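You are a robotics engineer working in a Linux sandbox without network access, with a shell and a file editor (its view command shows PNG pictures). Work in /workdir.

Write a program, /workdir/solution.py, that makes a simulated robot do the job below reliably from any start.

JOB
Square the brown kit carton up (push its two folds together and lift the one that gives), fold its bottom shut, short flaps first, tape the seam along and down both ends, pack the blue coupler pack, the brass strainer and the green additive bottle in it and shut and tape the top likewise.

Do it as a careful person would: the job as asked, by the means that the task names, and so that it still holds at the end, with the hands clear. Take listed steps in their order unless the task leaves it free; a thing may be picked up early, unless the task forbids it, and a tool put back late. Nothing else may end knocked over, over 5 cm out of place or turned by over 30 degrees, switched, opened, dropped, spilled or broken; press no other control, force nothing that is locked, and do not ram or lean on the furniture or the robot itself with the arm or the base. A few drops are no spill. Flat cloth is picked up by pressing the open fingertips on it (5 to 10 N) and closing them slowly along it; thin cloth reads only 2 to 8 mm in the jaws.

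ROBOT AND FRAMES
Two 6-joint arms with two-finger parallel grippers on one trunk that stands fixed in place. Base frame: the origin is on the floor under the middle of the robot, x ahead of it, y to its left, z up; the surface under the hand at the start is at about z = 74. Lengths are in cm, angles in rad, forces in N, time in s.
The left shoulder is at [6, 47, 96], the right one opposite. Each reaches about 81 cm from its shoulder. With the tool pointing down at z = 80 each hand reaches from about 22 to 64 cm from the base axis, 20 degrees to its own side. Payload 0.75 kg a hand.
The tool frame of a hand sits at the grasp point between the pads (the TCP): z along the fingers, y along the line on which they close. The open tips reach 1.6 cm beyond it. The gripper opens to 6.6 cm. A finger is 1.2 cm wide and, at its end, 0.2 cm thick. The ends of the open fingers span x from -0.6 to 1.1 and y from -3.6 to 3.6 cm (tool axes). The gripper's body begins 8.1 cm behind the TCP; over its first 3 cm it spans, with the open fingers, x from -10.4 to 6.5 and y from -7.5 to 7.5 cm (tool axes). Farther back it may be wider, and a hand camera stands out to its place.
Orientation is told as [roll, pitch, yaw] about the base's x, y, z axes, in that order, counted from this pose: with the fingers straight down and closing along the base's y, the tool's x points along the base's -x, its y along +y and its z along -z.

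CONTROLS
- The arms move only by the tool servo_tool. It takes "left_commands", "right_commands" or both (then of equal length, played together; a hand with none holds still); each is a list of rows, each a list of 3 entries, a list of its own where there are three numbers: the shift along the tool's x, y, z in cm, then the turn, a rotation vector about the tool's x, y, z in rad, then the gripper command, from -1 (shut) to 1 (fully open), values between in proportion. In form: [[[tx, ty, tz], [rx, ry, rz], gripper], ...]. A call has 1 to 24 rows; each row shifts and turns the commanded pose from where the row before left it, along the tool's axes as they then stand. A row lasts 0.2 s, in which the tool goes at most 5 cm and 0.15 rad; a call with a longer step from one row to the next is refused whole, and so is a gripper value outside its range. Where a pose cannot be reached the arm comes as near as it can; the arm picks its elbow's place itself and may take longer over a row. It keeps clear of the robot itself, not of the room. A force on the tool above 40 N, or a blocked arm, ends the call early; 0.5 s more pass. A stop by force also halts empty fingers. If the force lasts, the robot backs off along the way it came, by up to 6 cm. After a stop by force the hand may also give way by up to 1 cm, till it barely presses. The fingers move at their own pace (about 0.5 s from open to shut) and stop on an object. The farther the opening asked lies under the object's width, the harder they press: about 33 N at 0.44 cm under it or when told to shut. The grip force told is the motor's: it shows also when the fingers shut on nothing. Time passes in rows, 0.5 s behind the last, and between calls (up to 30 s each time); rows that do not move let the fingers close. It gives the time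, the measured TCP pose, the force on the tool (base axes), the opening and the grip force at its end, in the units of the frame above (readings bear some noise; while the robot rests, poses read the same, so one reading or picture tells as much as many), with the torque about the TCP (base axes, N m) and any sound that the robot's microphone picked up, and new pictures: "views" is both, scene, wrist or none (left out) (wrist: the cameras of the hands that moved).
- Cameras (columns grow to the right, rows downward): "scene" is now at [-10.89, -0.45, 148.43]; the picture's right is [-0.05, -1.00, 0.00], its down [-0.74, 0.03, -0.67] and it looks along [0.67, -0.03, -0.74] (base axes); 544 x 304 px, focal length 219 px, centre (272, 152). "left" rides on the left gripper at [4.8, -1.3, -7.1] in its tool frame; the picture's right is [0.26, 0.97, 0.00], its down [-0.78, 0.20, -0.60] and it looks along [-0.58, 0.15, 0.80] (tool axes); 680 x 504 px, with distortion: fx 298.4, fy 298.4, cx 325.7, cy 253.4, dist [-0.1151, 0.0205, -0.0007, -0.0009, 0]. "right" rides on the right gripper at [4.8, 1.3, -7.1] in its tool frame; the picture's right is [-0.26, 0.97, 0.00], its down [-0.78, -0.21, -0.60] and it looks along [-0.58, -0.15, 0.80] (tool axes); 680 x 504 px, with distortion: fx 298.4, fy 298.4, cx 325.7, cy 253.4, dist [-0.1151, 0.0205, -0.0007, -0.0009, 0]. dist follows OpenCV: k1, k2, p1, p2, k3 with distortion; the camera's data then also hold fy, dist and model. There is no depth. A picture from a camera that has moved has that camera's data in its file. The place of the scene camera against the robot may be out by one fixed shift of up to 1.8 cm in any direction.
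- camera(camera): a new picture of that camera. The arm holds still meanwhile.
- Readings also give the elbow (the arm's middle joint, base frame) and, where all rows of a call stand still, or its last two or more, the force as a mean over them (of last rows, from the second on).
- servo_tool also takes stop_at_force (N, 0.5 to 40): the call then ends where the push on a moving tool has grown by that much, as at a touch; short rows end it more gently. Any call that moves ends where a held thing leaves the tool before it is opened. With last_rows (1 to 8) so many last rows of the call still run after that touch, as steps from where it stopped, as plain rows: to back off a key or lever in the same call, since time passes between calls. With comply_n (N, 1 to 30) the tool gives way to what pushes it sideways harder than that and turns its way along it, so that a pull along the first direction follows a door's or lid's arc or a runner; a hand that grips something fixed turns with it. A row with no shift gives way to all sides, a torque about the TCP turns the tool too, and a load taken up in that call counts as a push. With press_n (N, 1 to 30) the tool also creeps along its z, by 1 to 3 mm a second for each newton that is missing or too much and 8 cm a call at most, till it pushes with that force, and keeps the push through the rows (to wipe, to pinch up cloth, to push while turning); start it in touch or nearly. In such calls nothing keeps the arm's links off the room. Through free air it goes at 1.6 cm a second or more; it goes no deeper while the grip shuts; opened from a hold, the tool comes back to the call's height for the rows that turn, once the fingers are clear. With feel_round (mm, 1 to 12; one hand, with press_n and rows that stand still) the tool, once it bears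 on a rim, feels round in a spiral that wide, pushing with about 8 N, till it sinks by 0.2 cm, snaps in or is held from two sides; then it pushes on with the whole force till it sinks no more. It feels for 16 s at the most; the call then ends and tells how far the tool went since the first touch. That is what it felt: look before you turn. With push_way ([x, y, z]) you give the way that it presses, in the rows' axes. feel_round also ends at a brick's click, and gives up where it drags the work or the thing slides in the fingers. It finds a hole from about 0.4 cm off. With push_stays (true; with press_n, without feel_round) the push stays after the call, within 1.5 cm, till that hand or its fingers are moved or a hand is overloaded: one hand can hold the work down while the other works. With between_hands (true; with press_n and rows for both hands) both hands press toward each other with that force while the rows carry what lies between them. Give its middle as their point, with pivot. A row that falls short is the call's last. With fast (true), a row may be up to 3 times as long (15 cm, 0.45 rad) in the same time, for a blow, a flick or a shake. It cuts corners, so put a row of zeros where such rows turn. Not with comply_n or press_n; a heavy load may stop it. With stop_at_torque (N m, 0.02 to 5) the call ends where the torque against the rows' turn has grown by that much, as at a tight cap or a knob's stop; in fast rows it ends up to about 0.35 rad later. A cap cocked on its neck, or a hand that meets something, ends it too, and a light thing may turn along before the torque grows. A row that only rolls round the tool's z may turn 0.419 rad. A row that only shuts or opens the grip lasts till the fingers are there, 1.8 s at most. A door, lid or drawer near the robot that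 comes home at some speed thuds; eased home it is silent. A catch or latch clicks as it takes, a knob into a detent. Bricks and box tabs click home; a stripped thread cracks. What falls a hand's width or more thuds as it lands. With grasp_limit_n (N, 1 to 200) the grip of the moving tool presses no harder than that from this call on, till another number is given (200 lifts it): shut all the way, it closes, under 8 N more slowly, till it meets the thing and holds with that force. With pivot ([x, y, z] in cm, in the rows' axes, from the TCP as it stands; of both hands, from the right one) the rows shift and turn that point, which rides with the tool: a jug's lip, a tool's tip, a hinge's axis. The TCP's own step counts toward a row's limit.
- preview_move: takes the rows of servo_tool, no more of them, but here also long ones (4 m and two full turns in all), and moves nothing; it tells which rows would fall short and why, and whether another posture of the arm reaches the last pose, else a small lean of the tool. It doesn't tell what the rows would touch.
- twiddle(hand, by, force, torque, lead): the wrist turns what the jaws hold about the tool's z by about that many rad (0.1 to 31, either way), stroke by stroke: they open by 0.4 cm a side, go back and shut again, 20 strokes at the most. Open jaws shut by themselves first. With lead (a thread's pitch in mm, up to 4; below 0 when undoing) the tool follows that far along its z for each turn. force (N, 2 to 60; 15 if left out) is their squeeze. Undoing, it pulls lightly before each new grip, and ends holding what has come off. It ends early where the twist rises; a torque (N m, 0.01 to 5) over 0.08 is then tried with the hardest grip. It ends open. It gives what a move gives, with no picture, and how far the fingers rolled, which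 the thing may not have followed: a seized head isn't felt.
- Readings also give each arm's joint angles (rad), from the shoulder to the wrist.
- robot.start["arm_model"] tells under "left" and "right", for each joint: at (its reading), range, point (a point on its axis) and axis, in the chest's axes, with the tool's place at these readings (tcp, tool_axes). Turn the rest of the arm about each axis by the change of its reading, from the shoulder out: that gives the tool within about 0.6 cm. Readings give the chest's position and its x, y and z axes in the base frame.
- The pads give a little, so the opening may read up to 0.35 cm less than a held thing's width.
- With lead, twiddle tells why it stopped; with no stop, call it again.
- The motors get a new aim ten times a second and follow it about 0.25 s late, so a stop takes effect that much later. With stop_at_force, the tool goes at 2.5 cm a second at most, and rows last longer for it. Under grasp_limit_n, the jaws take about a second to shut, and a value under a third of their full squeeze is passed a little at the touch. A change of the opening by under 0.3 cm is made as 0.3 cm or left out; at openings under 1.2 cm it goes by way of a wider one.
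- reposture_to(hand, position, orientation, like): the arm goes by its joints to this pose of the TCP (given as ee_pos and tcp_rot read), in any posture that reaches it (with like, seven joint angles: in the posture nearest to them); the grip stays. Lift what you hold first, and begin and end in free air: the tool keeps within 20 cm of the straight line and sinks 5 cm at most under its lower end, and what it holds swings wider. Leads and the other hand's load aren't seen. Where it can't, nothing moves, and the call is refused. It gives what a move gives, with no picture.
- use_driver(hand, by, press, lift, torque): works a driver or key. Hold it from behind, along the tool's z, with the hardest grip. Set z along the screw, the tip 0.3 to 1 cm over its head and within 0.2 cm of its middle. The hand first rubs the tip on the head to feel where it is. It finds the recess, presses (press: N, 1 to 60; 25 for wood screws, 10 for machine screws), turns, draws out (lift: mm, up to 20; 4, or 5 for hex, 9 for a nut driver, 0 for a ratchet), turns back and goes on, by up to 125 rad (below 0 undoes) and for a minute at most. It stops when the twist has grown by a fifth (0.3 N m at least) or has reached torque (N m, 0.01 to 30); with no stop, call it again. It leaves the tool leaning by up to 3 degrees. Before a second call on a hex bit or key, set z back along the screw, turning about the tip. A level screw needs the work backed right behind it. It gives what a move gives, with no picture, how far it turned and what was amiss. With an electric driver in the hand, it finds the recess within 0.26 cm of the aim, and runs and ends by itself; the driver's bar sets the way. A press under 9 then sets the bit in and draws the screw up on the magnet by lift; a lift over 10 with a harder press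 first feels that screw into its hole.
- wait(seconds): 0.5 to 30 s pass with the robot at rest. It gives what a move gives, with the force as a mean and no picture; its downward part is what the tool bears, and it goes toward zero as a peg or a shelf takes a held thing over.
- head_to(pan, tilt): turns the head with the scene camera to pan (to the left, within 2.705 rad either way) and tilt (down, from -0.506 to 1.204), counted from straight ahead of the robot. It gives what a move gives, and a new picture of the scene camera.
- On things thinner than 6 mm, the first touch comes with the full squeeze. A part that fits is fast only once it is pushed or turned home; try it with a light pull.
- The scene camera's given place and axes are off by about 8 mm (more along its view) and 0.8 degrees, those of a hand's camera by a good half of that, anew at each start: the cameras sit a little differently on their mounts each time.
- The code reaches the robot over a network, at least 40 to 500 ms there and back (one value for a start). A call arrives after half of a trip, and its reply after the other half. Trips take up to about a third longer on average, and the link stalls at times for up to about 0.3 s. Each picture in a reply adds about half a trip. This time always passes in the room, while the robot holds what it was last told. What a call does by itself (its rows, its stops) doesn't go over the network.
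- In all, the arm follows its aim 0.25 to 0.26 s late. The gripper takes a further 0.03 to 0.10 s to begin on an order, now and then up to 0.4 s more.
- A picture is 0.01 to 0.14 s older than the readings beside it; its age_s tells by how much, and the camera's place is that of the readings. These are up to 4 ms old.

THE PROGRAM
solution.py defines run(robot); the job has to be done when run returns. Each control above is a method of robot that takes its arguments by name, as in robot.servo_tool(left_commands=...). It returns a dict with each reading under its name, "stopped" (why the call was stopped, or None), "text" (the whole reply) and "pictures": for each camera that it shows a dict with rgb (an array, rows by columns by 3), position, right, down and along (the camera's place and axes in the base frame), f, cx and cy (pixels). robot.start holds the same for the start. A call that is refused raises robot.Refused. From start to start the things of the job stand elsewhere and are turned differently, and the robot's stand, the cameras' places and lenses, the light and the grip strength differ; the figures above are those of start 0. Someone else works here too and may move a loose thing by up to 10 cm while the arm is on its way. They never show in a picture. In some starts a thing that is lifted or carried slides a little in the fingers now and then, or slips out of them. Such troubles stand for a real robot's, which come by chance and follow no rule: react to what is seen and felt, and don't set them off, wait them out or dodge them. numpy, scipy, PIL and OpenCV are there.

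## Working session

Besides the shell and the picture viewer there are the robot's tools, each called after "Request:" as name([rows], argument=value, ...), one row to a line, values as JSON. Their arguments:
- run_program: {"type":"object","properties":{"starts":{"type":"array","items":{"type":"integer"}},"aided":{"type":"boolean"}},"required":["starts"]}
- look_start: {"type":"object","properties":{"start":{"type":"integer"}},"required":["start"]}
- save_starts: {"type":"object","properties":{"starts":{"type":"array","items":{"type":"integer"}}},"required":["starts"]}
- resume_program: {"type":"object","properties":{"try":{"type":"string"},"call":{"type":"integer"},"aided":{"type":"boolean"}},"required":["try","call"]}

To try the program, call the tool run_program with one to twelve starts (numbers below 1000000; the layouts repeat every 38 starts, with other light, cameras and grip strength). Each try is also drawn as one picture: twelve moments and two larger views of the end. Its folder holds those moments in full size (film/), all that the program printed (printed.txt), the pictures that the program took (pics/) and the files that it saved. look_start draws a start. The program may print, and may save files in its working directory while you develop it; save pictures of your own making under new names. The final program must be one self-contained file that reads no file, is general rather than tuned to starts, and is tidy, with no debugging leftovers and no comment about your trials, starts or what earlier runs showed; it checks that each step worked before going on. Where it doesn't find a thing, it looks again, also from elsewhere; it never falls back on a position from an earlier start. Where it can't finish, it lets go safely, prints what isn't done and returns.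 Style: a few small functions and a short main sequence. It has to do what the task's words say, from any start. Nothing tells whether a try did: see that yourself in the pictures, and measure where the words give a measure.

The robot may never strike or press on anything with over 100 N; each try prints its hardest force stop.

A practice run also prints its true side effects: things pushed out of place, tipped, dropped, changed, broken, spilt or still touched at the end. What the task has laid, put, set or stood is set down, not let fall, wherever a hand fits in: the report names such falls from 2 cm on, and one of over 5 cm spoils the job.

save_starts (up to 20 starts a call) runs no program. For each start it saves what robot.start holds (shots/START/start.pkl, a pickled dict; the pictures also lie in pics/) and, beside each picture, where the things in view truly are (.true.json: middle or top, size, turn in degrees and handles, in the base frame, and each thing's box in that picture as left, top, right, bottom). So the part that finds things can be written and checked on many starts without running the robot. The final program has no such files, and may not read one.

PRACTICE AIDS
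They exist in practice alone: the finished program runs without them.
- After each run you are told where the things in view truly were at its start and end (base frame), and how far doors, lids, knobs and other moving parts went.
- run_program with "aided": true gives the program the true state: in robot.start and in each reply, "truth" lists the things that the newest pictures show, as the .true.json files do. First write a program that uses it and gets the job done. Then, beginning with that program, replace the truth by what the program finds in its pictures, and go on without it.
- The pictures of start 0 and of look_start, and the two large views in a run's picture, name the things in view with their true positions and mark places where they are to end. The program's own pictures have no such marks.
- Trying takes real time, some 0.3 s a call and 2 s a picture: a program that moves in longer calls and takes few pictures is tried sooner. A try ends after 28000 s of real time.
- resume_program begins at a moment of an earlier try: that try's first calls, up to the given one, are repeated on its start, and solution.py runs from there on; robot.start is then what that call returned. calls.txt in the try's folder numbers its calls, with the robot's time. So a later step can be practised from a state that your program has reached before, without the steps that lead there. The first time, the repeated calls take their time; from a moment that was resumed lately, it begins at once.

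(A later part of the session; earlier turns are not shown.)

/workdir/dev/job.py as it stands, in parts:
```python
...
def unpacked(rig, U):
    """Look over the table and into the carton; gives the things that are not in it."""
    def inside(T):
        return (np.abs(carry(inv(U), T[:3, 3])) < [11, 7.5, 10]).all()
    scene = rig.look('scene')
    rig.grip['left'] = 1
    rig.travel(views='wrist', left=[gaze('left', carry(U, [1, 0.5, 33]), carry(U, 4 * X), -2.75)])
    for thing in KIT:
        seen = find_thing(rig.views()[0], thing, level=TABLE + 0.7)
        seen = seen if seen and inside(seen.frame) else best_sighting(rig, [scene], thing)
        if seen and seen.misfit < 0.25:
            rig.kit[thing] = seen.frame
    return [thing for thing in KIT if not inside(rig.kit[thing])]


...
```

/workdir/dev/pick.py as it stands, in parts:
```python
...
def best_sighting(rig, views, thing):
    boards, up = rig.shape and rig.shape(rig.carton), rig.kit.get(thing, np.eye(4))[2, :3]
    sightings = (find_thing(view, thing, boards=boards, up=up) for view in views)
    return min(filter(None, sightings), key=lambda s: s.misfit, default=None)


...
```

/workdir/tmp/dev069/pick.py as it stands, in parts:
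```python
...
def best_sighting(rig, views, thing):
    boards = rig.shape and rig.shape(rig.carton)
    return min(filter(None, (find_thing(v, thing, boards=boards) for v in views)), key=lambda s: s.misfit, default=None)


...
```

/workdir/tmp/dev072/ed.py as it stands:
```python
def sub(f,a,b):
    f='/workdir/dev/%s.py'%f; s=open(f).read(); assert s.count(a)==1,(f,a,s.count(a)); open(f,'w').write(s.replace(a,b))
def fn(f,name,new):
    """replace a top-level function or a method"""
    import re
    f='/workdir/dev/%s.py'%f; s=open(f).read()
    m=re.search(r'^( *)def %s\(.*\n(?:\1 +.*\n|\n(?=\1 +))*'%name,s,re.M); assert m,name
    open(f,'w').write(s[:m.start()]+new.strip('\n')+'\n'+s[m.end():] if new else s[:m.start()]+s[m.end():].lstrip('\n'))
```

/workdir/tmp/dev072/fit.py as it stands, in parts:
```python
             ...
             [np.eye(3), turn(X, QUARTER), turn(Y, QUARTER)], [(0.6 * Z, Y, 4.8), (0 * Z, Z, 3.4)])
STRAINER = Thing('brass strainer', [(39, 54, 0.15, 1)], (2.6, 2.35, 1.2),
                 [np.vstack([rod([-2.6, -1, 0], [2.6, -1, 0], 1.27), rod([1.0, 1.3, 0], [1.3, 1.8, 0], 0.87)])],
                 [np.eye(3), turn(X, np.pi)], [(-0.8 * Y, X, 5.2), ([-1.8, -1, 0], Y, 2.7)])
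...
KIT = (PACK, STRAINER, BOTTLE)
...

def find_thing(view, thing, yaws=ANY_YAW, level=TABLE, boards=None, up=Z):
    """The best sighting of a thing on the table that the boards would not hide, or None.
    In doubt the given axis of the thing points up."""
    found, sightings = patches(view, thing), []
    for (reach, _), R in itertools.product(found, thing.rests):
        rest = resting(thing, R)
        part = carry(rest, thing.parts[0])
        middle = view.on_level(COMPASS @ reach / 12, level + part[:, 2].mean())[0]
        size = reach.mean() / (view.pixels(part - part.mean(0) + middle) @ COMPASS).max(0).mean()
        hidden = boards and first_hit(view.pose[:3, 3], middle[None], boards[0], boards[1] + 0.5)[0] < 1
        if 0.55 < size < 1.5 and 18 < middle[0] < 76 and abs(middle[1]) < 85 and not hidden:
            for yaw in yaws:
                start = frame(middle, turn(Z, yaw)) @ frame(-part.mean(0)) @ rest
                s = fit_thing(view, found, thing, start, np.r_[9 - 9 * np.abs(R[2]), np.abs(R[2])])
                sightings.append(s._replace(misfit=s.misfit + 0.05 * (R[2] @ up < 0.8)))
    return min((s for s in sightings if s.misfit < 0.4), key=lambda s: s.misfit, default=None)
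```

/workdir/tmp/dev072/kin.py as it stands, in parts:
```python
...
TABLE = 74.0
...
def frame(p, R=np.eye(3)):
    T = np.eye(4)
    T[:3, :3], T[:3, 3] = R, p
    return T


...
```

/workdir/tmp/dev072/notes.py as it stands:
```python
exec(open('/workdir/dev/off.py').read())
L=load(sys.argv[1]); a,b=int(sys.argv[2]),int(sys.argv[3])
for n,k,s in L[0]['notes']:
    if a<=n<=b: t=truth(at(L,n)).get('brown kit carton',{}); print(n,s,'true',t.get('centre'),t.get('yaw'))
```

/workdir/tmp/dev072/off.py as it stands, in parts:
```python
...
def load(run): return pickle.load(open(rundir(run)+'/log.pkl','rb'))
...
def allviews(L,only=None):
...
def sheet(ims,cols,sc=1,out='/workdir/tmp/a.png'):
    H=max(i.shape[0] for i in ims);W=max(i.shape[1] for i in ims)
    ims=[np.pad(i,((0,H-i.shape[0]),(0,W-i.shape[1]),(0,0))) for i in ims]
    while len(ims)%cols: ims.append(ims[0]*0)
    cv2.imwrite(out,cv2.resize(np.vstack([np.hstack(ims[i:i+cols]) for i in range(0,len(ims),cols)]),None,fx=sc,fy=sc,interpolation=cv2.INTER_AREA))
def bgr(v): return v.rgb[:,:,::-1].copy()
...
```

Request:
run_program(starts=[90,62,64,66,67,69], aided=true)

```text
start 90: the program ran to its end; ended at 763 s after 366 calls; force stops 0; side effects: none; picture: runs/073_start90/film.png
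truly, at the start (base frame, cm): brown kit carton middle [38.9, 4.8, 74.2], turned -61.0 degrees; blue coupler pack middle [48.3, 31.1, 75.7], turned -74.0 degrees; brown kit carton inside top [34.5, 2.4, 81.8], turned -61.0 degrees; brass strainer middle [39.1, 26.5, 75.2], turned 99.0 degrees; green additive bottle middle [53.8, 15.2, 77.9], turned 168.0 degrees; brown kit carton front bottom flap middle [30.6, 0.3, 74.2], turned to 0.0 degrees (shut 90.0, open 0.0); brown kit carton left bottom flap middle [29.3, 3.6, 74.8], turned to 0.0 degrees (shut 90.0, open 0.0); brown kit carton left wall middle [37.2, 7.9, 74.8], turned to 2.0 degrees (shut 90.0, open 0.0); brown kit carton back bottom flap middle [37.8, -12.9, 75.1], turned to 0.0 degrees (shut 90.0, open 0.0); brown kit carton back wall middle [46.1, -8.4, 75.1], turned to 178.0 degrees (shut 90.0, open 0.0); brown kit carton left top flap middle [45.1, 12.2, 74.8], turned to 0.0 degrees (shut 90.0, open 0.0); brown kit carton front top flap middle [47.1, 9.3, 74.2], turned to 0.0 degrees (shut 90.0, open 0.0); brown kit carton back top flap middle [54.3, -3.9, 75.1], turned to 0.0 degrees (shut 90.0, open 0.0)
truly, at the end (base frame, cm): brown kit carton middle [34.8, -9.7, 79.7], turned 159.0 degrees; blue coupler pack middle [40.8, -4.9, 76.4], turned -109.0 degrees; brown kit carton inside top [37.5, -2.5, 74.8], turned 159.0 degrees; brass strainer middle [31.9, -3.6, 75.8], turned 159.0 degrees; green additive bottle middle [36.5, 0.7, 78.3], turned -110.0 degrees; red tape gun middle [41.3, -48.3, 76.9], turned 4.0 degrees; brown kit carton front top flap middle [33.7, -12.4, 87.7], turned to -50.6 degrees (shut 90.0, open 0.0); brown kit carton back top flap middle [40.8, 7.7, 87.7], turned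 to -52.0 degrees (shut 90.0, open 0.0); brown kit carton left top flap middle [47.7, -6.4, 88.7], turned to -0.0 degrees (shut 90.0, open 0.0)
truly, parts that move: brown kit carton front bottom flap turns from 90 (shut) to 0 (open) degrees: 0 at the start, 0 to 90.5 on the way, 90.3 at the end; brown kit carton left bottom flap turns from 90 (shut) to 0 (open) degrees: 0 at the start, 0 to 163.6 on the way, 90 at the end; brown kit carton left wall turns from 90 (shut) to 0 (open) degrees: 2 at the start, 2 to 135 on the way, 87.6 at the end; brown kit carton back bottom flap turns from 90 (shut) to 0 (open) degrees: 0 at the start, 0 to 90.5 on the way, 90.3 at the end; brown kit carton back wall turns from 90 (shut) to 0 (open) degrees: 178 at the start, 45 to 178 on the way, 92.4 at the end; brown kit carton left top flap turns from 90 (shut) to 0 (open) degrees: 0 at the start, 0 to 0 on the way, -0 at the end; brown kit carton front top flap turns from 90 (shut) to 0 (open) degrees: 0 at the start, -99 to 3.9 on the way, -50.6 at the end; brown kit carton back top flap turns from 90 (shut) to 0 (open) degrees: 0 at the start, -100.8 to 0.6 on the way, -52 at the end
[1@11] [2@70] [3@116] [4@133]   STOP 142 row 1 (right hand): the held thing left the tool
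  STOP 143 ght hand): the held thing left the tool
[5@216] [6@234] [7@243] Trouble: the left hand cannot reach [72.3 -1.1 85.3].
  at 316 ['pack:1303', 'transfer:936', 'hover:894', 'drag:878', 'travel:466', 'posture:480']
Trouble: the left hand cannot reach [72.3 -0.1 85.3].
  at 330 ['pack:1303', 'transfer:936', 'hover:894', 'drag:878', 'travel:466', 'posture:480']
Trouble: the left hand cannot reach [73.2 -1.  85.3].
  at 344 ['pack:1303', 'transfer:936', 'hover:894', 'drag:878', 'travel:466', 'posture:480']
Trouble: the left hand cannot reach [72.5 -0.5 85.3].
  at 358 ['pack:1303', 'transfer:936', 'hover:894', 'drag:878', 'travel:466', 'posture:480']
GAVE UP
[ 0.15  0.   -1.74] [ 0.    0.    0.    0.   -0.25  0.   -0.25 -0.25 -0.25 -0.25 -0.25 -0.25  0.    0.    0.25] [0.5 0.5 0.5]

start 62: the program ran to its end; ended at 858 s after 415 calls; force stops 0; side effects: none; picture: runs/073_start62/film.png
truly, at the start (base frame, cm): brown kit carton middle [35.7, -12.0, 74.2], turned -84.0 degrees; blue coupler pack middle [56.3, 7.0, 75.7], turned -71.0 degrees; brown kit carton inside top [30.8, -12.5, 81.8], turned -84.0 degrees; brass strainer middle [32.6, 4.4, 75.2], turned 66.0 degrees; green additive bottle middle [45.4, 6.8, 77.9], turned 66.0 degrees; brown kit carton left wall middle [35.3, -8.5, 74.8], turned to 2.0 degrees (shut 90.0, open 0.0); brown kit carton left top flap middle [44.3, -7.6, 74.8], turned to 0.0 degrees (shut 90.0, open 0.0); brown kit carton left bottom flap middle [26.4, -9.5, 74.8], turned to 0.0 degrees (shut 90.0, open 0.0); brown kit carton front top flap middle [45.0, -11.0, 74.2], turned to 0.0 degrees (shut 90.0, open 0.0); brown kit carton front bottom flap middle [26.4, -13.0, 74.2], turned to 0.0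 degrees (shut 90.0, open 0.0); brown kit carton back bottom flap middle [27.9, -27.9, 75.1], turned to 0.0 degrees (shut 90.0, open 0.0); brown kit carton back wall middle [37.3, -26.9, 75.1], turned to 178.0 degrees (shut 90.0, open 0.0); brown kit carton back top flap middle [46.6, -25.9, 75.1], turned to 0.0 degrees (shut 90.0, open 0.0)
truly, at the end (base frame, cm): brown kit carton middle [34.8, -12.6, 79.7], turned 153.0 degrees; blue coupler pack middle [41.5, -8.8, 76.4], turned -115.0 degrees; brown kit carton inside top [38.3, -5.8, 74.8], turned 153.0 degrees; brass strainer middle [33.4, -7.1, 75.8], turned -27.0 degrees; green additive bottle middle [38.8, -2.0, 78.3], turned -26.0 degrees; red tape gun middle [47.9, -56.4, 76.9], turned 9.0 degrees; brown kit carton front top flap middle [36.5, -9.2, 85.3], turned to 90.5 degrees (shut 90.0, open 0.0); brown kit carton left top flap middle [44.5, -9.1, 84.3], turned to 99.6 degrees (shut 90.0, open 0.0); brown kit carton left wall middle [48.0, -10.7, 79.7], turned to 87.5 degrees (shut 90.0, open 0.0)
truly, parts that move: brown kit carton left wall turns from 90 (shut) to 0 (open) degrees: 2 at the start, 2 to 135 on the way, 87.5 at the end; brown kit carton left top flap turns from 90 (shut) to 0 (open) degrees: 0 at the start, 0 to 170.2 on the way, 99.6 at the end; brown kit carton left bottom flap turns from 90 (shut) to 0 (open) degrees: 0 at the start, 0 to 166.6 on the way, 89.7 at the end; brown kit carton front top flap turns from 90 (shut) to 0 (open) degrees: 0 at the start, -101 to 90.6 on the way, 90.5 at the end; brown kit carton front bottom flap turns from 90 (shut) to 0 (open) degrees: 0 at the start, 0 to 90.7 on the way, 90 at the end; brown kit carton back bottom flap turns from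 90 (shut) to 0 (open) degrees: 0 at the start, 0 to 90.6 on the way, 90 at the end; brown kit carton back wall turns from 90 (shut) to 0 (open) degrees: 178 at the start, 45 to 178 on the way, 92.5 at the end; brown kit carton back top flap turns from 90 (shut) to 0 (open) degrees: 0 at the start, -98.6 to 90.5 on the way, 90.5 at the end
[1@11] [2@63] [3@98] [4@115]   STOP 124 row 1 (left hand): the held thing left the tool
  STOP 125 ght hand): the held thing left the tool
  STOP 128 row 1 (right hand): the held thing left the tool
  STOP 131 row 2 (right hand): the held thing left the tool
  STOP 132 ght hand): the held thing left the tool
  STOP 133 ght hand): the held thing left the tool
[5@208] [6@226] [7@235]   STOP 247 row 7 (left hand): the held thing left the tool
Trouble: the blue coupler pack slipped out of the hand.
  at 249 ['pack:1303']
[8@321]   STOP 330 row 1 (left hand): the held thing left the tool
  STOP 331 ght hand): the held thing left the tool
  STOP 333 row 1 (left hand): the held thing left the tool
  STOP 334 ght hand): the held thing left the tool
  STOP 396 row 4 (right hand): the held thing left the tool
Trouble: an arm was stopped on its way.
  at 398 ['shut:1539', 'tape:1503', 'put_gun_back:1364']
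[end@415]
[-0.06  0.   -2.92] [0. 0. 0. 0. 0. 0. 0. 0. 0. 0. 0. 0. 0. 0. 0.] [0.25 0.25 0.  ] [-0.    0.   -2.45] [ 0.    0.    0.    0.    0.    0.    0.    0.    0.    0.    0.   -0.25  0.    0.    0.  ] [0.5 0.5 0.5]

start 64: the program ran to its end; ended at 875 s after 398 calls; force stops 0; side effects: none; picture: runs/073_start64/film.png
truly, at the start (base frame, cm): brown kit carton middle [41.9, -15.2, 74.2], turned -110.0 degrees; blue coupler pack middle [37.0, 6.2, 75.7], turned -8.0 degrees; brown kit carton inside top [37.3, -13.5, 81.8], turned -110.0 degrees; brass strainer middle [56.7, 19.0, 75.2], turned 11.0 degrees; green additive bottle middle [50.4, 11.3, 77.9], turned 105.0 degrees; brown kit carton left wall middle [43.2, -11.9, 74.8], turned to 2.0 degrees (shut 90.0, open 0.0); brown kit carton front bottom flap middle [33.1, -12.0, 74.2], turned to 0.0 degrees (shut 90.0, open 0.0); brown kit carton back wall middle [36.7, -29.3, 75.1], turned to 178.0 degrees (shut 90.0, open 0.0); brown kit carton left bottom flap middle [34.7, -8.8, 74.8], turned to 0.0 degrees (shut 90.0, open 0.0); brown kit carton back bottom flap middle [27.9, -26.0, 75.1], turned to 0.0 degrees (shut 90.0, open 0.0); brown kit carton front top flap middle [50.7, -18.5, 74.2], turned to 0.0 degrees (shut 90.0, open 0.0); brown kit carton left top flap middle [51.6, -15.0, 74.8], turned to 0.0 degrees (shut 90.0, open 0.0); brown kit carton back top flap middle [45.5, -32.5, 75.1], turned to 0.0 degrees (shut 90.0, open 0.0)
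truly, at the end (base frame, cm): brown kit carton middle [35.3, -12.8, 79.7], turned 153.0 degrees; blue coupler pack middle [41.8, -8.8, 76.4], turned -114.0 degrees; brown kit carton inside top [38.8, -5.9, 74.8], turned 153.0 degrees; brass strainer middle [33.6, -6.2, 75.8], turned -25.0 degrees; green additive bottle middle [38.4, -1.5, 78.2], turned -117.0 degrees; red tape gun middle [40.8, -58.7, 76.9], turned 4.0 degrees; brown kit carton front top flap middle [37.1, -9.4, 85.3], turned to 90.4 degrees (shut 90.0, open 0.0); brown kit carton left top flap middle [45.1, -9.2, 84.3], turned to 99.0 degrees (shut 90.0, open 0.0); brown kit carton left wall middle [48.5, -10.8, 79.7], turned to 87.4 degrees (shut 90.0, open 0.0)
truly, parts that move: brown kit carton left wall turns from 90 (shut) to 0 (open) degrees: 2 at the start, 2 to 135 on the way, 87.4 at the end; brown kit carton front bottom flap turns from 90 (shut) to 0 (open) degrees: 0 at the start, 0 to 90.7 on the way, 90 at the end; brown kit carton back wall turns from 90 (shut) to 0 (open) degrees: 178 at the start, 45 to 178 on the way, 92.6 at the end; brown kit carton left bottom flap turns from 90 (shut) to 0 (open) degrees: 0 at the start, 0 to 167.8 on the way, 89.7 at the end; brown kit carton back bottom flap turns from 90 (shut) to 0 (open) degrees: 0 at the start, 0 to 90.7 on the way, 90 at the end; brown kit carton front top flap turns from 90 (shut) to 0 (open) degrees: 0 at the start, -103.3 to 90.5 on the way, 90.4 at the end; brown kit carton left top flap turns from 90 (shut) to 0 (open) degrees: 0 at the start, 0 to 166.6 on the way, 99 at the end; brown kit carton back top flap turns from 90 (shut) to 0 (open) degrees: 0 at the start, -100 to 90.6 on the way, 90.6 at the end
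[1@11] [2@60] [3@104] [4@121]   STOP 130 row 2 (right hand): the held thing left the tool
  STOP 134 row 2 (left hand): the held thing left the tool
  STOP 138 row 2 (right hand): the held thing left the tool
  STOP 140 ght hand): the held thing left the tool
[5@214] [6@232] [7@241] [8@309]   STOP 318 row 4 (right hand): the held thing left the tool
  STOP 319 ft hand): the held thing left the tool
  STOP 320 ght hand): the held thing left the tool
  STOP 321 row 1 (right hand): the held thing left the tool
[end@398]
[-0.17  0.   -3.74] [ 0.    0.    0.    0.    0.    0.    0.    0.    0.   -0.25 -0.25  0.    0.    0.    0.  ] [-0.25 -0.25 -0.25] [-0.22  0.   -3.94] [ 0.    0.    0.    0.    0.    0.    0.    0.    0.    0.   -0.25 -0.25  0.    0.    0.  ] [-0.25 -0.25 -0.25]

start 66: the program ran to its end; ended at 964 s after 437 calls; force stops 0; side effects: none; picture: runs/073_start66/film.png
truly, at the start (base frame, cm): brown kit carton middle [44.3, -13.8, 74.2], turned -99.0 degrees; blue coupler pack middle [53.0, 8.0, 75.7], turned -37.0 degrees; brown kit carton inside top [39.5, -13.0, 81.8], turned -99.0 degrees; brass strainer middle [35.1, 13.4, 75.2], turned 141.0 degrees; green additive bottle middle [52.5, 21.6, 77.9], turned 173.0 degrees; brown kit carton front bottom flap middle [35.1, -12.3, 74.2], turned to 0.0 degrees (shut 90.0, open 0.0); brown kit carton left bottom flap middle [36.0, -8.9, 74.8], turned to 0.0 degrees (shut 90.0, open 0.0); brown kit carton back bottom flap middle [32.7, -27.1, 75.1], turned to 0.0 degrees (shut 90.0, open 0.0); brown kit carton left wall middle [44.9, -10.4, 74.8], turned to 2.0 degrees (shut 90.0, open 0.0); brown kit carton back wall middle [41.9, -28.6, 75.1], turned to 178.0 degrees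 (shut 90.0, open 0.0); brown kit carton left top flap middle [53.8, -11.8, 74.8], turned to 0.0 degrees (shut 90.0, open 0.0); brown kit carton front top flap middle [53.6, -15.4, 74.2], turned to 0.0 degrees (shut 90.0, open 0.0); brown kit carton back top flap middle [51.2, -30.1, 75.1], turned to 0.0 degrees (shut 90.0, open 0.0)
truly, at the end (base frame, cm): brown kit carton middle [33.8, -12.4, 79.7], turned 153.0 degrees; blue coupler pack middle [41.6, -8.1, 76.4], turned -116.0 degrees; brown kit carton inside top [37.3, -5.5, 74.8], turned 153.0 degrees; brass strainer middle [32.7, -6.9, 75.8], turned 156.0 degrees; green additive bottle middle [37.8, -2.3, 78.3], turned -112.0 degrees; red tape gun middle [48.4, -54.4, 76.9], turned 7.0 degrees; brown kit carton front top flap middle [35.6, -9.0, 85.4], turned to 88.2 degrees (shut 90.0, open 0.0); brown kit carton left top flap middle [43.6, -8.9, 84.6], turned to 95.3 degrees (shut 90.0, open 0.0); brown kit carton left wall middle [47.0, -10.5, 79.7], turned to 87.6 degrees (shut 90.0, open 0.0)
truly, parts that move: brown kit carton front bottom flap turns from 90 (shut) to 0 (open) degrees: 0 at the start, -0.7 to 90.4 on the way, 90 at the end; brown kit carton left bottom flap turns from 90 (shut) to 0 (open) degrees: 0 at the start, 0 to 152.8 on the way, 89.7 at the end; brown kit carton back bottom flap turns from 90 (shut) to 0 (open) degrees: 0 at the start, -1.5 to 90.3 on the way, 90 at the end; brown kit carton left wall turns from 90 (shut) to 0 (open) degrees: 2 at the start, 2 to 135 on the way, 87.6 at the end; brown kit carton back wall turns from 90 (shut) to 0 (open) degrees: 178 at the start, 45 to 178 on the way, 92.4 at the end; brown kit carton left top flap turns from 90 (shut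) to 0 (open) degrees: 0 at the start, 0 to 163.8 on the way, 95.3 at the end; brown kit carton front top flap turns from 90 (shut) to 0 (open) degrees: 0 at the start, -97.9 to 90.3 on the way, 88.2 at the end; brown kit carton back top flap turns from 90 (shut) to 0 (open) degrees: 0 at the start, -90.5 to 88.9 on the way, 88.8 at the end
[1@11] [2@65] [3@103] [4@120]   STOP 129 row 3 (left hand): the held thing left the tool
  STOP 132 row 1 (right hand): the held thing left the tool
Trouble: the long flaps do not fold in.
  at 145 ['shut:1538']
  STOP 161 row 4 (right hand): the held thing left the tool
  STOP 166 row 1 (right hand): the held thing left the tool
  STOP 167 ght hand): the held thing left the tool
[5@240] [6@258] [7@267] [8@341]   STOP 351 row 1 (right hand): the held thing left the tool
[end@437]
[-0.21  0.   -3.71] [0.25 0.25 0.25 0.25 0.25 0.25 0.   0.   0.   0.   0.   0.25 0.25 0.25 0.25] [-0.5 -0.5 -0.5] [-0.29  0.   -4.18] [ 0.5   0.25  0.25  0.25  0.25  0.25  0.25  0.25  0.    0.    0.   -0.25  0.25  0.25  0.  ] [-0.25 -0.25 -0.25]

start 67: the program ran to its end; ended at 891 s after 423 calls; force stops 0; side effects: none; picture: runs/073_start67/film.png
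truly, at the start (base frame, cm): brown kit carton middle [39.6, -21.2, 74.2], turned -65.0 degrees; blue coupler pack middle [39.4, 20.7, 75.7], turned 1.0 degrees; brown kit carton inside top [35.1, -23.4, 81.8], turned -65.0 degrees; brass strainer middle [61.7, 10.0, 75.2], turned 121.0 degrees; green additive bottle middle [39.3, 0.3, 77.9], turned -56.0 degrees; brown kit carton back bottom flap middle [37.5, -38.8, 75.1], turned to 0.0 degrees (shut 90.0, open 0.0); brown kit carton back wall middle [46.0, -34.8, 75.1], turned to 178.0 degrees (shut 90.0, open 0.0); brown kit carton front bottom flap middle [31.1, -25.3, 74.2], turned to 0.0 degrees (shut 90.0, open 0.0); brown kit carton left bottom flap middle [30.0, -21.9, 74.8], turned to 0.0 degrees (shut 90.0, open 0.0); brown kit carton left wall middle [38.1, -18.1, 74.8], turned to 2.0 degrees (shut 90.0, open 0.0); brown kit carton back top flap middle [54.5, -30.8, 75.1], turned to 0.0 degrees (shut 90.0, open 0.0); brown kit carton front top flap middle [48.1, -17.2, 74.2], turned to 0.0 degrees (shut 90.0, open 0.0); brown kit carton left top flap middle [46.2, -14.2, 74.8], turned to 0.0 degrees (shut 90.0, open 0.0); red tape gun middle [46.4, -58.8, 76.9], turned 5.0 degrees
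truly, at the end (base frame, cm): brown kit carton middle [34.5, -12.2, 79.7], turned 152.0 degrees; blue coupler pack middle [39.5, -8.6, 77.0], turned 62.0 degrees; brown kit carton inside top [38.1, -5.4, 74.8], turned 152.0 degrees; brass strainer middle [32.6, -6.4, 75.8], turned -28.0 degrees; green additive bottle middle [37.5, -1.8, 78.4], turned 64.0 degrees; red tape gun middle [45.5, -60.0, 76.9], turned 5.0 degrees; brown kit carton front top flap middle [36.3, -8.8, 85.3], turned to 90.4 degrees (shut 90.0, open 0.0); brown kit carton left top flap middle [44.2, -8.8, 84.5], turned to 96.6 degrees (shut 90.0, open 0.0); brown kit carton left wall middle [47.7, -10.5, 79.7], turned to 87.4 degrees (shut 90.0, open 0.0)
truly, parts that move: brown kit carton back bottom flap turns from 90 (shut) to 0 (open) degrees: 0 at the start, 0 to 90.5 on the way, 90 at the end; brown kit carton back wall turns from 90 (shut) to 0 (open) degrees: 178 at the start, 45 to 178 on the way, 92.6 at the end; brown kit carton front bottom flap turns from 90 (shut) to 0 (open) degrees: 0 at the start, -0.9 to 90.6 on the way, 90 at the end; brown kit carton left bottom flap turns from 90 (shut) to 0 (open) degrees: 0 at the start, -0.1 to 164 on the way, 89.7 at the end; brown kit carton left wall turns from 90 (shut) to 0 (open) degrees: 2 at the start, 2 to 135 on the way, 87.4 at the end; brown kit carton back top flap turns from 90 (shut) to 0 (open) degrees: 0 at the start, -95.6 to 90.6 on the way, 90.5 at the end; brown kit carton front top flap turns from 90 (shut) to 0 (open) degrees: 0 at the start, -98.2 to 90.5 on the way, 90.4 at the end; brown kit carton left top flap turns from 90 (shut) to 0 (open) degrees: 0 at the start, -0.1 to 165.4 on the way, 96.6 at the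 end
[1@11] Trouble: the brass strainer was not grasped.
  at 38 ['make_room:1024']
[2@86] [3@121] [4@138]   STOP 147 row 2 (right hand): the held thing left the tool
  STOP 148 ght hand): the held thing left the tool
  STOP 150 row 1 (left hand): the held thing left the tool
[5@226] [6@244] [7@253] Trouble: the blue coupler pack was not grasped.
  at 264 ['pack:1303']
[8@335]   STOP 344 row 4 (right hand): the held thing left the tool
  STOP 347 row 1 (right hand): the held thing left the tool
[end@423]
[ 0.16  0.   -1.46] [0. 0. 0. 0. 0. 0. 0. 0. 0. 0. 0. 0. 0. 0. 0.] [1.75 1.5  1.5 ] [ 0.16  0.   -1.46] [0. 0. 0. 0. 0. 0. 0. 0. 0. 0. 0. 0. 0. 0. 0.] [1.75 1.75 1.75]

start 69: the program ran to its end; ended at 796 s after 371 calls; force stops 0; side effects: none; picture: runs/073_start69/film.png
truly, at the start (base frame, cm): brown kit carton middle [40.5, -12.2, 74.2], turned -71.0 degrees; blue coupler pack middle [53.9, 29.1, 75.7], turned -105.0 degrees; brown kit carton inside top [35.8, -13.8, 81.8], turned -71.0 degrees; brass strainer middle [37.2, 19.0, 75.2], turned 99.0 degrees; green additive bottle middle [37.0, 10.0, 77.9], turned 174.0 degrees; brown kit carton left bottom flap middle [30.8, -11.8, 74.8], turned to 0.0 degrees (shut 90.0, open 0.0); brown kit carton left wall middle [39.3, -8.9, 74.8], turned to 2.0 degrees (shut 90.0, open 0.0); brown kit carton front bottom flap middle [31.6, -15.3, 74.2], turned to 0.0 degrees (shut 90.0, open 0.0); brown kit carton left top flap middle [47.9, -6.0, 74.8], turned to 0.0 degrees (shut 90.0, open 0.0); brown kit carton front top flap middle [49.4, -9.2, 74.2], turned to 0.0 degrees (shut 90.0, open 0.0); brown kit carton back bottom flap middle [36.5, -29.5, 75.1], turned to 0.0 degrees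 (shut 90.0, open 0.0); brown kit carton back wall middle [45.3, -26.4, 75.1], turned to 178.0 degrees (shut 90.0, open 0.0); brown kit carton back top flap middle [54.2, -23.4, 75.1], turned to 0.0 degrees (shut 90.0, open 0.0); leaflet middle [73.6, -6.2, 87.3], turned -71.0 degrees
truly, at the end (base frame, cm): brown kit carton middle [34.3, -12.4, 79.7], turned 153.0 degrees; blue coupler pack middle [40.8, -8.8, 76.4], turned -119.0 degrees; brown kit carton inside top [37.8, -5.5, 74.8], turned 153.0 degrees; brass strainer middle [32.5, -6.8, 75.8], turned 151.0 degrees; green additive bottle middle [37.6, -2.4, 78.3], turned -116.0 degrees; red tape gun middle [41.7, -49.1, 76.9], turned 6.0 degrees; brown kit carton front top flap middle [36.1, -9.0, 85.3], turned to 90.3 degrees (shut 90.0, open 0.0); brown kit carton left top flap middle [44.0, -8.9, 84.7], turned to 92.9 degrees (shut 90.0, open 0.0); brown kit carton left wall middle [47.5, -10.5, 79.7], turned to 87.5 degrees (shut 90.0, open 0.0)
truly, parts that move: brown kit carton left bottom flap turns from 90 (shut) to 0 (open) degrees: 0 at the start, 0 to 169.4 on the way, 89.7 at the end; brown kit carton left wall turns from 90 (shut) to 0 (open) degrees: 2 at the start, 2 to 135 on the way, 87.5 at the end; brown kit carton front bottom flap turns from 90 (shut) to 0 (open) degrees: 0 at the start, 0 to 90.5 on the way, 90 at the end; brown kit carton left top flap turns from 90 (shut) to 0 (open) degrees: 0 at the start, 0 to 157.6 on the way, 92.9 at the end; brown kit carton front top flap turns from 90 (shut) to 0 (open) degrees: 0 at the start, -98.9 to 90.4 on the way, 90.3 at the end; brown kit carton back bottom flap turns from 90 (shut) to 0 (open) degrees: 0 at the start, 0 to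 90.5 on the way, 90 at the end; brown kit carton back wall turns from 90 (shut) to 0 (open) degrees: 178 at the start, 45 to 178 on the way, 92.5 at the end; brown kit carton back top flap turns from 90 (shut) to 0 (open) degrees: 0 at the start, -97.9 to 90.5 on the way, 90.5 at the end
[1@11] [2@60] [3@93] [4@110]   STOP 119 row 1 (right hand): the held thing left the tool
  STOP 120 ft hand): the held thing left the tool
[5@193] [6@211] [7@220] [8@289] [end@371]
[ 0.1   0.   -0.19] [0. 0. 0. 0. 0. 0. 0. 0. 0. 0. 0. 0. 0. 0. 0.] [0.25 0.25 0.  ] [ 0.08  0.   -1.77] [0. 0. 0. 0. 0. 0. 0. 0. 0. 0. 0. 0. 0. 0. 0.] [0.25 0.25 0.25]
```

```bash
cd /workdir && python3 - <<'E'
exec(open('/workdir/dev/off.py').read())
L=load('73.90')
print([n for n in L[0]['notes'] if n[1]=='unpacked'])
V=allviews(L,range(305,317)); ims=[]
for v in V:
    out=[]
    for t in KIT:
        s=find_thing(v,t,level=TABLE+0.7*(v.name=='left'))
        out.append('%.2f %s'%(s.misfit,s.frame[:3,3].round(1)) if s else '-')
    print(v.n,v.name,out)
sheet([bgr([v for v in V if v.name==n][-1]) for n in('scene','left')],2)
E
```

```text
[(249, 'unpacked', '[]'), (271, 'unpacked', '[[4.7, -0.9, 1.6]]'), (293, 'unpacked', '[[4.7, -0.9, -1.5], [-4.1, -3.4, 3.1]]'), (316, 'unpacked', '[[4.8, -0.9, 1.6], [-1.3, 2.6, 1.6]]'), (330, 'unpacked', '[[4.7, -0.9, 1.6], [-1.4, 2.6, -1.5]]'), (344, 'unpacked', '[[4.7, -0.8, 1.6], [-1.3, 2.6, 1.6]]'), (358, 'unpacked', '[[4.7, -0.8, 1.6], [-1.4, 2.6, 1.6]]')]
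313 scene ['0.19 [41.6 -4.7 75.7]', '0.20 [73.5 -1.5 75.2]', '0.39 [38.1 -0.1 76.5]']
314 scene ['0.20 [41.6 -4.7 75.7]', '0.11 [73.4 -1.9 75.2]', '0.38 [38.1 -0.  76.5]']
316 left ['0.04 [40.8 -4.7 76.4]', '-', '0.02 [36.4  0.7 78.6]']
```

View /workdir/tmp/a.png

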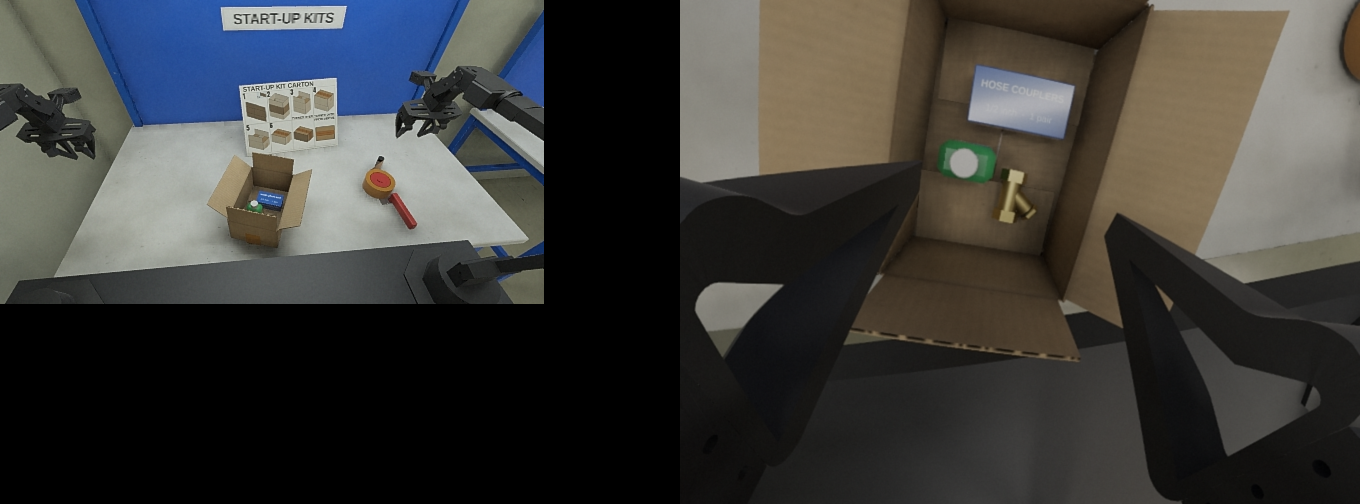

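```bash
cd /workdir && sed -n 1,75p dev/vis.py; python3 - <<'E'
exec(open('/workdir/dev/off.py').read())
L=load('73.90')
v=allviews(L,[316])[0]
for name,(x,y) in dict(floor=(290,215),floor2=(300,45),wall=(225,130),flap=(130,100),s1=(328,216),s2=(330,195),s3=(336,177),s4=(345,205)).items():
    print(name,np.median(v.hue[y-2:y+3,x-2:x+3]).round(),np.median(v.vivid[y-2:y+3,x-2:x+3]).round(2),np.median(v.bright[y-2:y+3,x-2:x+3]).round(2),end=' | ')
print()
D=[];E=[]
for k in range(38):
    T={}
    for f in glob.glob(f'shots/{k}/pics/*.true.json'):
        j=json.load(open(f)); j=j if isinstance(j,list) else j.get('things',j)
        T.update({t['name']:t for t in j})
    for t in KIT:
        if t.name in T: c=T[t.name]['centre']; D.append((round(np.hypot(c[0]-6,c[1]-47)),c[0],c[1]))
    if 'leaflet' in T:
        l=T['leaflet']; a=np.radians(l['yaw']); c=np.array(l['centre'][:2]); e=c-16*np.array([np.cos(a),np.sin(a)]); E.append((round(np.hypot(e[0]-6,e[1]-47)),*e.round(),l['size']))
print(sorted(D)[-6:],sorted(D,key=lambda d:d[1])[-5:]); print(len(E),sorted(E)[:5])
E
```

```text
# ---------------------------------------------------------------- pictures

PLATE_TOP = np.array([[18.3, -55, 84.3], [18.3, 55, 84.3], [0, 55, 84.3], [0, -55, 84.3]])


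def carry(T, points):
    return np.asarray(points, float) @ T[:3, :3].T + T[:3, 3]


def scatter(frames, points):
    """Each point carried by its own frame."""
    return np.einsum('nij,nj->ni', frames[:, :3, :3], points) + frames[:, :3, 3]


def nudge(x):
    """Frame from a shift and a rotation vector."""
    return frame(x[:3], turn(x[3:6], 1))


def on_table(x, y, yaw):
    return frame([x, y, TABLE], turn(Z, yaw))


def place_of(T):
    return np.array([T[0, 3], T[1, 3], np.arctan2(T[1, 0], T[0, 0])])


def joint_error(hand, q, cal):
    """True less read joint angles: fixed offsets, and a shoulder that bends under the arm."""
    return cal[6:12] + cal[12] * own_weight(hand, q) * np.eye(6)[1]


def true_pose(hand, q, cal):
    return forward(hand, q + joint_error(hand, q, cal))


class View:
    """One picture, its lens, and the colour maps that the searches run on."""

    def __init__(self, name, picture, q):
        self.name, self.q, self.rgb = name, q, picture['rgb']
        self.pose = frame(picture['position'], np.array([picture[k] for k in ('right', 'down', 'along')]).T)
        self.tool = np.eye(4) if q is None else forward(name, q)
        self.mount = inv(self.tool) @ self.pose
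        self.focal = np.array([picture['f'], picture.get('fy', picture['f'])])
        self.centre = np.array([picture['cx'], picture['cy']]) - 0.5
        self.dist = np.array(picture.get('dist', np.zeros(5)), float)
        smooth = cv2.GaussianBlur(self.rgb.astype(np.float32), (0, 0), 0.8)
        flat = smooth[::4, ::4].reshape(-1, 3)
        white = np.median(flat[flat.min(1) >= np.percentile(flat.min(1), 92)], axis=0)
        if np.ptp(white) > 0.25 * white.max():
            white = np.full(3, white.max())
        self.colour = smooth / white
        if q is None:
            cv2.fillPoly(self.colour, [self.pixels(PLATE_TOP).astype(np.int32)], (0, 0, 0))
        r, g, b = self.colour.transpose(2, 0, 1)
        self.bright = self.colour.max(2)
        self.brown = (r - b) / (r + b + 0.15)
        self.hue = cv2.cvtColor(cv2.GaussianBlur(self.colour.astype(np.float32), (0, 0), 0.8), cv2.COLOR_RGB2HSV)[..., 0]
        self.vivid = np.ptp(self.colour, axis=2) / (self.bright + 0.2)

    def correct(self, cal):
        """Take the camera's pose from a calibration."""
        c = cal[self.name]
        self.tool = np.eye(4) if self.q is None else true_pose(self.name, self.q, c)
        self.pose = self.tool @ self.mount @ nudge(c)
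        return self

    def pixels(self, points):
        d = (np.asarray(points, float) - self.pose[:3, 3]) @ self.pose[:3, :3]
        xy = d[..., :2] / np.maximum(d[..., 2:], 0.1)
        r = np.minimum((xy ** 2).sum(-1, keepdims=True), 4.0)
        k1, k2, p1, p2, _ = self.dist
floor 35.0 0.26 0.7 | floor2 33.0 0.24 0.51 | wall 35.0 0.25 0.51 | flap 36.0 0.24 0.9 | s1 48.0 0.29 1.02 | s2 48.0 0.24 1.09 | s3 48.0 0.19 1.18 | s4 44.0 0.31 0.85 | 
[(68, 57.0, 2.0), (68, 61.1, 6.7), (68, 63.1, 10.1), (69, 63.1, 7.6), (71, 51.4, -7.0), (71, 57.5, -1.2)] [(69, 63.1, 7.6), (68, 63.1, 10.1), (67, 63.4, 12.5), (64, 65.0, 23.1), (62, 65.2, 27.1)]
10 [(75, np.float64(67.0), np.float64(3.0), [42.0, 19.3, 26.5]), (75, np.float64(70.0), np.float64(9.0), [42.0, 19.3, 26.5]), (77, np.float64(69.0), np.float64(3.0), [42.0, 19.3, 26.5]), (77, np.float64(69.0), np.float64(3.0), [42.0, 19.3, 26.5]), (77, np.float64(71.0), np.float64(7.0), [42.0, 19.3, 26.5])]
```

```bash
cd /workdir && cat > tmp/e.py <<'E'
exec(open('/workdir/dev/ed.py').read())
sub('fit','[(39, 54, 0.15, 1)]','[(39, 54, 0.15, 1), (42, 58, 0.12, 1)]')
sub('fit','''boards=None, up=Z):
    """The best sighting of a thing on the table that the boards would not hide, or None.
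    In doubt the given axis of the thing points up."""''','''boards=None, last=None):
    """The best sighting of a thing on the free part of the table that the boards would not hide, or None.
    In doubt the thing rests as it did last, and near that place."""''')
sub('fit','''        if 0.55 < size < 1.5 and 18 < middle[0] < 76 and abs(middle[1]) < 85 and not hidden:
''','''        if 0.55 < size < 1.5 and 18 < middle[0] < np.clip(66 + middle[1] / 3, 66, 76) and abs(middle[1]) < 85 and not hidden:
            before = frame(middle) if last is None else last
            doubt = 0.05 * (R[2] @ before[2, :3] < 0.8) + 0.05 * (np.linalg.norm(middle - before[:3, 3]) > 13)
''')
sub('fit','s.misfit + 0.05 * (R[2] @ up < 0.8)','s.misfit + doubt')
sub('pick','''    boards, up = rig.shape and rig.shape(rig.carton), rig.kit.get(thing, np.eye(4))[2, :3]
    sightings = (find_thing(view, thing, boards=boards, up=up) for view in views)
''','''    boards = rig.shape and rig.shape(rig.carton)
    sightings = (find_thing(view, thing, boards=boards, last=rig.kit.get(thing)) for view in views)
''')
sub('job','''        seen = seen if seen and inside(seen.frame) else best_sighting(rig, [scene], thing)
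''','''        if not (seen and inside(seen.frame)):
            seen = not inside(rig.kit[thing]) and best_sighting(rig, [scene], thing)
''')
E
python3 tmp/e.py && python3 - <<'E'
exec(open('/workdir/dev/off.py').read())
L=load('73.90')
for v in allviews(L,range(305,317)):
    s=find_thing(v,STRAINER,level=TABLE+0.7*(v.name=='left')); print(v.n,s and (round(s.misfit,2),s.frame[:3,3]))
E
sed -n 75,200p dev/vis.py | head -0; cat dev/cal.py; python3 dev/notes.py 73.67 86 140 | cut -c1-120 | tail -8; python3 tmp/r7.py 'runs/073*' | cut -c1-200
```

```text
313 None
314 None
316 (np.float64(0.13), array([31.96, -3.69, 75.9 ]))


# ---------------------------------------------------------------- calibration

FINGERTIPS = np.array([[0.8, -3.3, 1.6], [0.8, 3.3, 1.6]])
ARM_SPREAD = np.r_[[0.4] * 3, [0.008] * 3, 0.02, 0.015, 0.015, 0.05, 0.03, 0.04, 0.001]
SURVEY = {'left': [((25, 13, 113), 0.7), ((49, 20, 105), 1.8), ((37, 38, 100), -0.7), ((49, 40, 113), -0.7), ((34, 18, 113), -1.4)],
          'right': [((49, -42, 104), -1.9), ((26, -21, 106), -0.5), ((25, -27, 105), 1.2), ((33, -50, 102), 2.1), ((51, -43, 104), 0.9)]}


def fingertips(views):
    """Pixels of the open fingers' corners: the fingers are what stays dark in all of a hand's views."""
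    view = views[0]
    dark = cv2.morphologyEx((np.max([v.bright for v in views], axis=0) < 0.55).astype(np.uint8), cv2.MORPH_OPEN, np.ones((3, 3)))
    pixels, corners = np.argwhere(dark)[:, ::-1], []
    for guess, way in zip(view.pixels(carry(view.tool, FINGERTIPS)), ([0.7, -1], [-0.7, -1])):
        near = np.vstack([pixels[np.linalg.norm(pixels - guess, axis=1) < 55], guess - np.multiply(way, 55)])
        corners.append(near[np.argsort(near @ way)[-3:]].mean(0) + np.multiply(way, 0.9))
    return np.array(corners)


def find_flat(view):
    """Place of the flat carton in a scene view."""
    share, measures = max((locate(view, tube, [41, y, -QUARTER, FLAT], 0.01) for y in (-22, 0)), key=lambda fit: fit[0])
    if share < 0.45:
        raise Stuck('the flat carton is not to be seen')
    return measures[:3]


def landmarks(views, flat):
    """The flat carton and the loose things, each with its rough place and the sightings that agree with it."""
    for thing in (SHEET, PACK, STRAINER, GUN):
        seen = [(v, s) for v in views for s in [find_thing(v, thing, flat[2:] if thing is SHEET else ANY_YAW)] if s]
        places = [flat] if thing is SHEET else [place_of(s.frame) for _, s in seen]
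        if places:
            place = min(places, key=lambda p: np.minimum(np.linalg.norm((places - p) * [1, 1, 5], axis=1), 10).sum())
            yield thing, place, [(v, s) for v, s in seen if np.linalg.norm(s.frame[:2, 3] - place[:2]) < 12]


def adjust(views, flat):
    """Fit joint offsets and camera mounts to the fingertips, the loose things and the flat carton's edges."""
    scene, marks = views[-1], list(landmarks(views, flat))
    hands = [[v for v in views if v.name == h] for h in SIDE]
    corners = [fingertips(own) for own in hands]

    def unpack(x):
        cal = {'scene': x[:6], 'left': x[6:19], 'right': x[19:32]}
        for view in views:
            view.correct(cal)
        return cal, x[32:].reshape(-1, 3)

    def residual(x):
        places = unpack(x)[1]
        parts = [np.repeat(own[0].pixels(carry(own[0].tool, FINGERTIPS)) - c, 40) / 2 for own, c in zip(hands, corners)]
        for (thing, _, seen), place in list(zip(marks, places))[bool(matches):]:
            parts += [((reaches(v, thing, on_table(*place)) - s.seen) * s.sure).ravel() * 0.7 for v, s in seen]
        frames = carton(lying(*places[0], FLAT), FLAT)[0]
        return np.concatenate(parts + [misfit(v, frames, m) for v, m in zip(views, matches)])

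    x = prior = np.r_[np.zeros(32), np.ravel([place for _, place, _ in marks])]
    spread, matches = np.r_[[1.5] * 3, [0.015] * 3, ARM_SPREAD, ARM_SPREAD, [5, 5, 0.3] * len(marks)], []
    for noise in (12, 5, 2):
        x = settle(residual, x, prior, spread, noise, 2, 0.1 * noise)
    for reach in (10, 6, 4):
        model = carton(lying(*unpack(x)[1][0], FLAT), FLAT)
        matches = [match(v, model, 3 if v is scene else reach) for v in views]
        x = settle(residual, x, prior, spread, reach / 7, 2)
    cal, places = unpack(x)
    frames = carton(lying(*places[0], FLAT), FLAT)[0]
    close = {v: np.count_nonzero(np.abs(misfit(v, frames, m)) < 1.5) for v, m in zip(views, matches)}
    return cal if all(sum(close[v] > 20 for v in own) >= 3 for own in hands) else None


def calibrate(rig):
    """Look at the table from several postures to learn where the hands and cameras truly are."""
    rig.anchor(*SIDE)
    rig.travel(left=REST, right=REST)
    rig.reply = rig.robot.head_to(pan=-0.1, tilt=0.76)
    flat = find_flat(rig.views()[0])
    for aside in (0, 3, -3, 6):
        middle, views = np.r_[np.clip(flat[:2] + [aside, -7.5], [31, -41], [54, -10]), TABLE], []
        for k in range(5):
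            stops = {h: postures(h, gaze(h, SURVEY[h][k][0], middle, SURVEY[h][k][1]))[0] for h in SIDE}
            rig.move(views='wrist', rest=1, speed=22, **stops)
            views += rig.views()
        views.append(rig.look('scene'))
        before, flat = flat, find_flat(views[-1])
        cal = np.abs(flat - before).max() < 1.5 and adjust(views, flat)
        if cal:
            rig.cal = cal
            return
    raise Stuck('the views of the flat carton do not agree')
97 tube 0.33 [41.81 -8.68] [-91.   2.] true [42.3, -0.8, 74.2] -90.0
97 tube 0.81 [41.61 -0.91] [-90.   2.] true [42.3, -0.8, 74.2] -90.0
98 tube 0.80 [41.62 -0.9 ] [-90.   2.] true [42.3, -0.8, 74.2] -90.0
100 tube 0.84 [41.55 -0.85] [-90.   4.] true [42.3, -0.8, 74.2] -90.0
120 tube 0.37 [41.05 -7.54] [-92.  -1.] true [41.7, -8.1, 74.2] -92.0
120 tube 0.99 [41.13 -8.13] [-92.  82.] true [41.7, -8.1, 74.2] -92.0
123 tube 0.95 [41.15 -8.12] [-92.  82.] true [41.7, -8.1, 74.2] -92.0
137 upended 0.93 [39.12 -7.55] [-61.  -1.  -0.   0.  -0.] true [33.0, -11.0, 87.1] -61.0

73.62 e cy-0.1 0.3!(w-3) 0.6(w-4) 0.6(w-4) | 0.2 0.1 0.3 0.5 0.6 0.5 | 0.1(w-2) 0.1(w-3) 
73.62 r cy-0.2 -0.1(w-2) -0.2(w1) -0.2(w-0) | -0.0 0.1 0.1 0.1 0.4 0.5 | 0.5(w-1) 0.4(w-2)
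73.64 e cy0.0 0.3!(w-1) -0.1(w1) -0.1(w2) | 0.1 0.2 0.2 0.4 0.3 0.6 | 0.6(w-2) 0.4(w-3) 
73.64 r cy0.0 0.3(w-5) -0.1(w-1) 0.0(w-1) | -0.4 -0.4 -0.4 -0.3 0.0 0.4 | 0.3(w-3) -0.1(w-5)
73.66 e cy0.2 0.4!(w-2) 0.2(w2) 0.1(w3) | -0.3 -0.3 -0.3 -0.2 -0.4 -0.4 | -0.7(w-2) -0.8(w-2) 
73.66 r cy0.2 -0.0(w-1) -0.7!(w3) 0.5!(w1) 0.1(w3) 0.1!(w5) 0.8!(w5) 1.1(w3) | 0.9 0.5 0.3 0.5 0.5 0.8 0.8 | 0.3(w-8) 0.2(w-8) 0.3!(w-8) 0.8!(w-9) 0.8(w-9)
73.67 e cy-0.3 0.7(w-5) 0.5(w-2) 0.4(w-1) | 0.4 0.4 0.3 0.4 0.7 0.5 | 0.8(w-2) 0.6(w-3) 0.5(w-2) 
73.67 r cy-0.3 0.5(w-2) 0.1(w1) -0.1(w3) | 0.3 0.3 0.3 0.3 0.5 0.5 | 0.8(w-1) 0.6(w-1) 0.8(w-1)
73.69 e cy-0.1 0.5(w-1) 0.4(w1) 0.7(w-3) | 1.1 1.2 0.7 0.8 0.6 0.4 0.4 | -0.2(w-3) -0.3(w-3) -0.3(w-3) 
73.69 r cy-0.1 0.3(w-2) 0.2(w1) 0.1(w2) | -0.2 -0.3 -0.2 -0.3 -0.1 -0.1 | 0.1(w0) 0.2(w0) 0.1(w-0)
73.90 e cy0.1 0.6(w-1) 1.0(w-3) 1.0(w-3) | 0.4! 0.5 0.3 0.4 0.5 0.6 | 0.6(w-2) 0.6(w-2)
```

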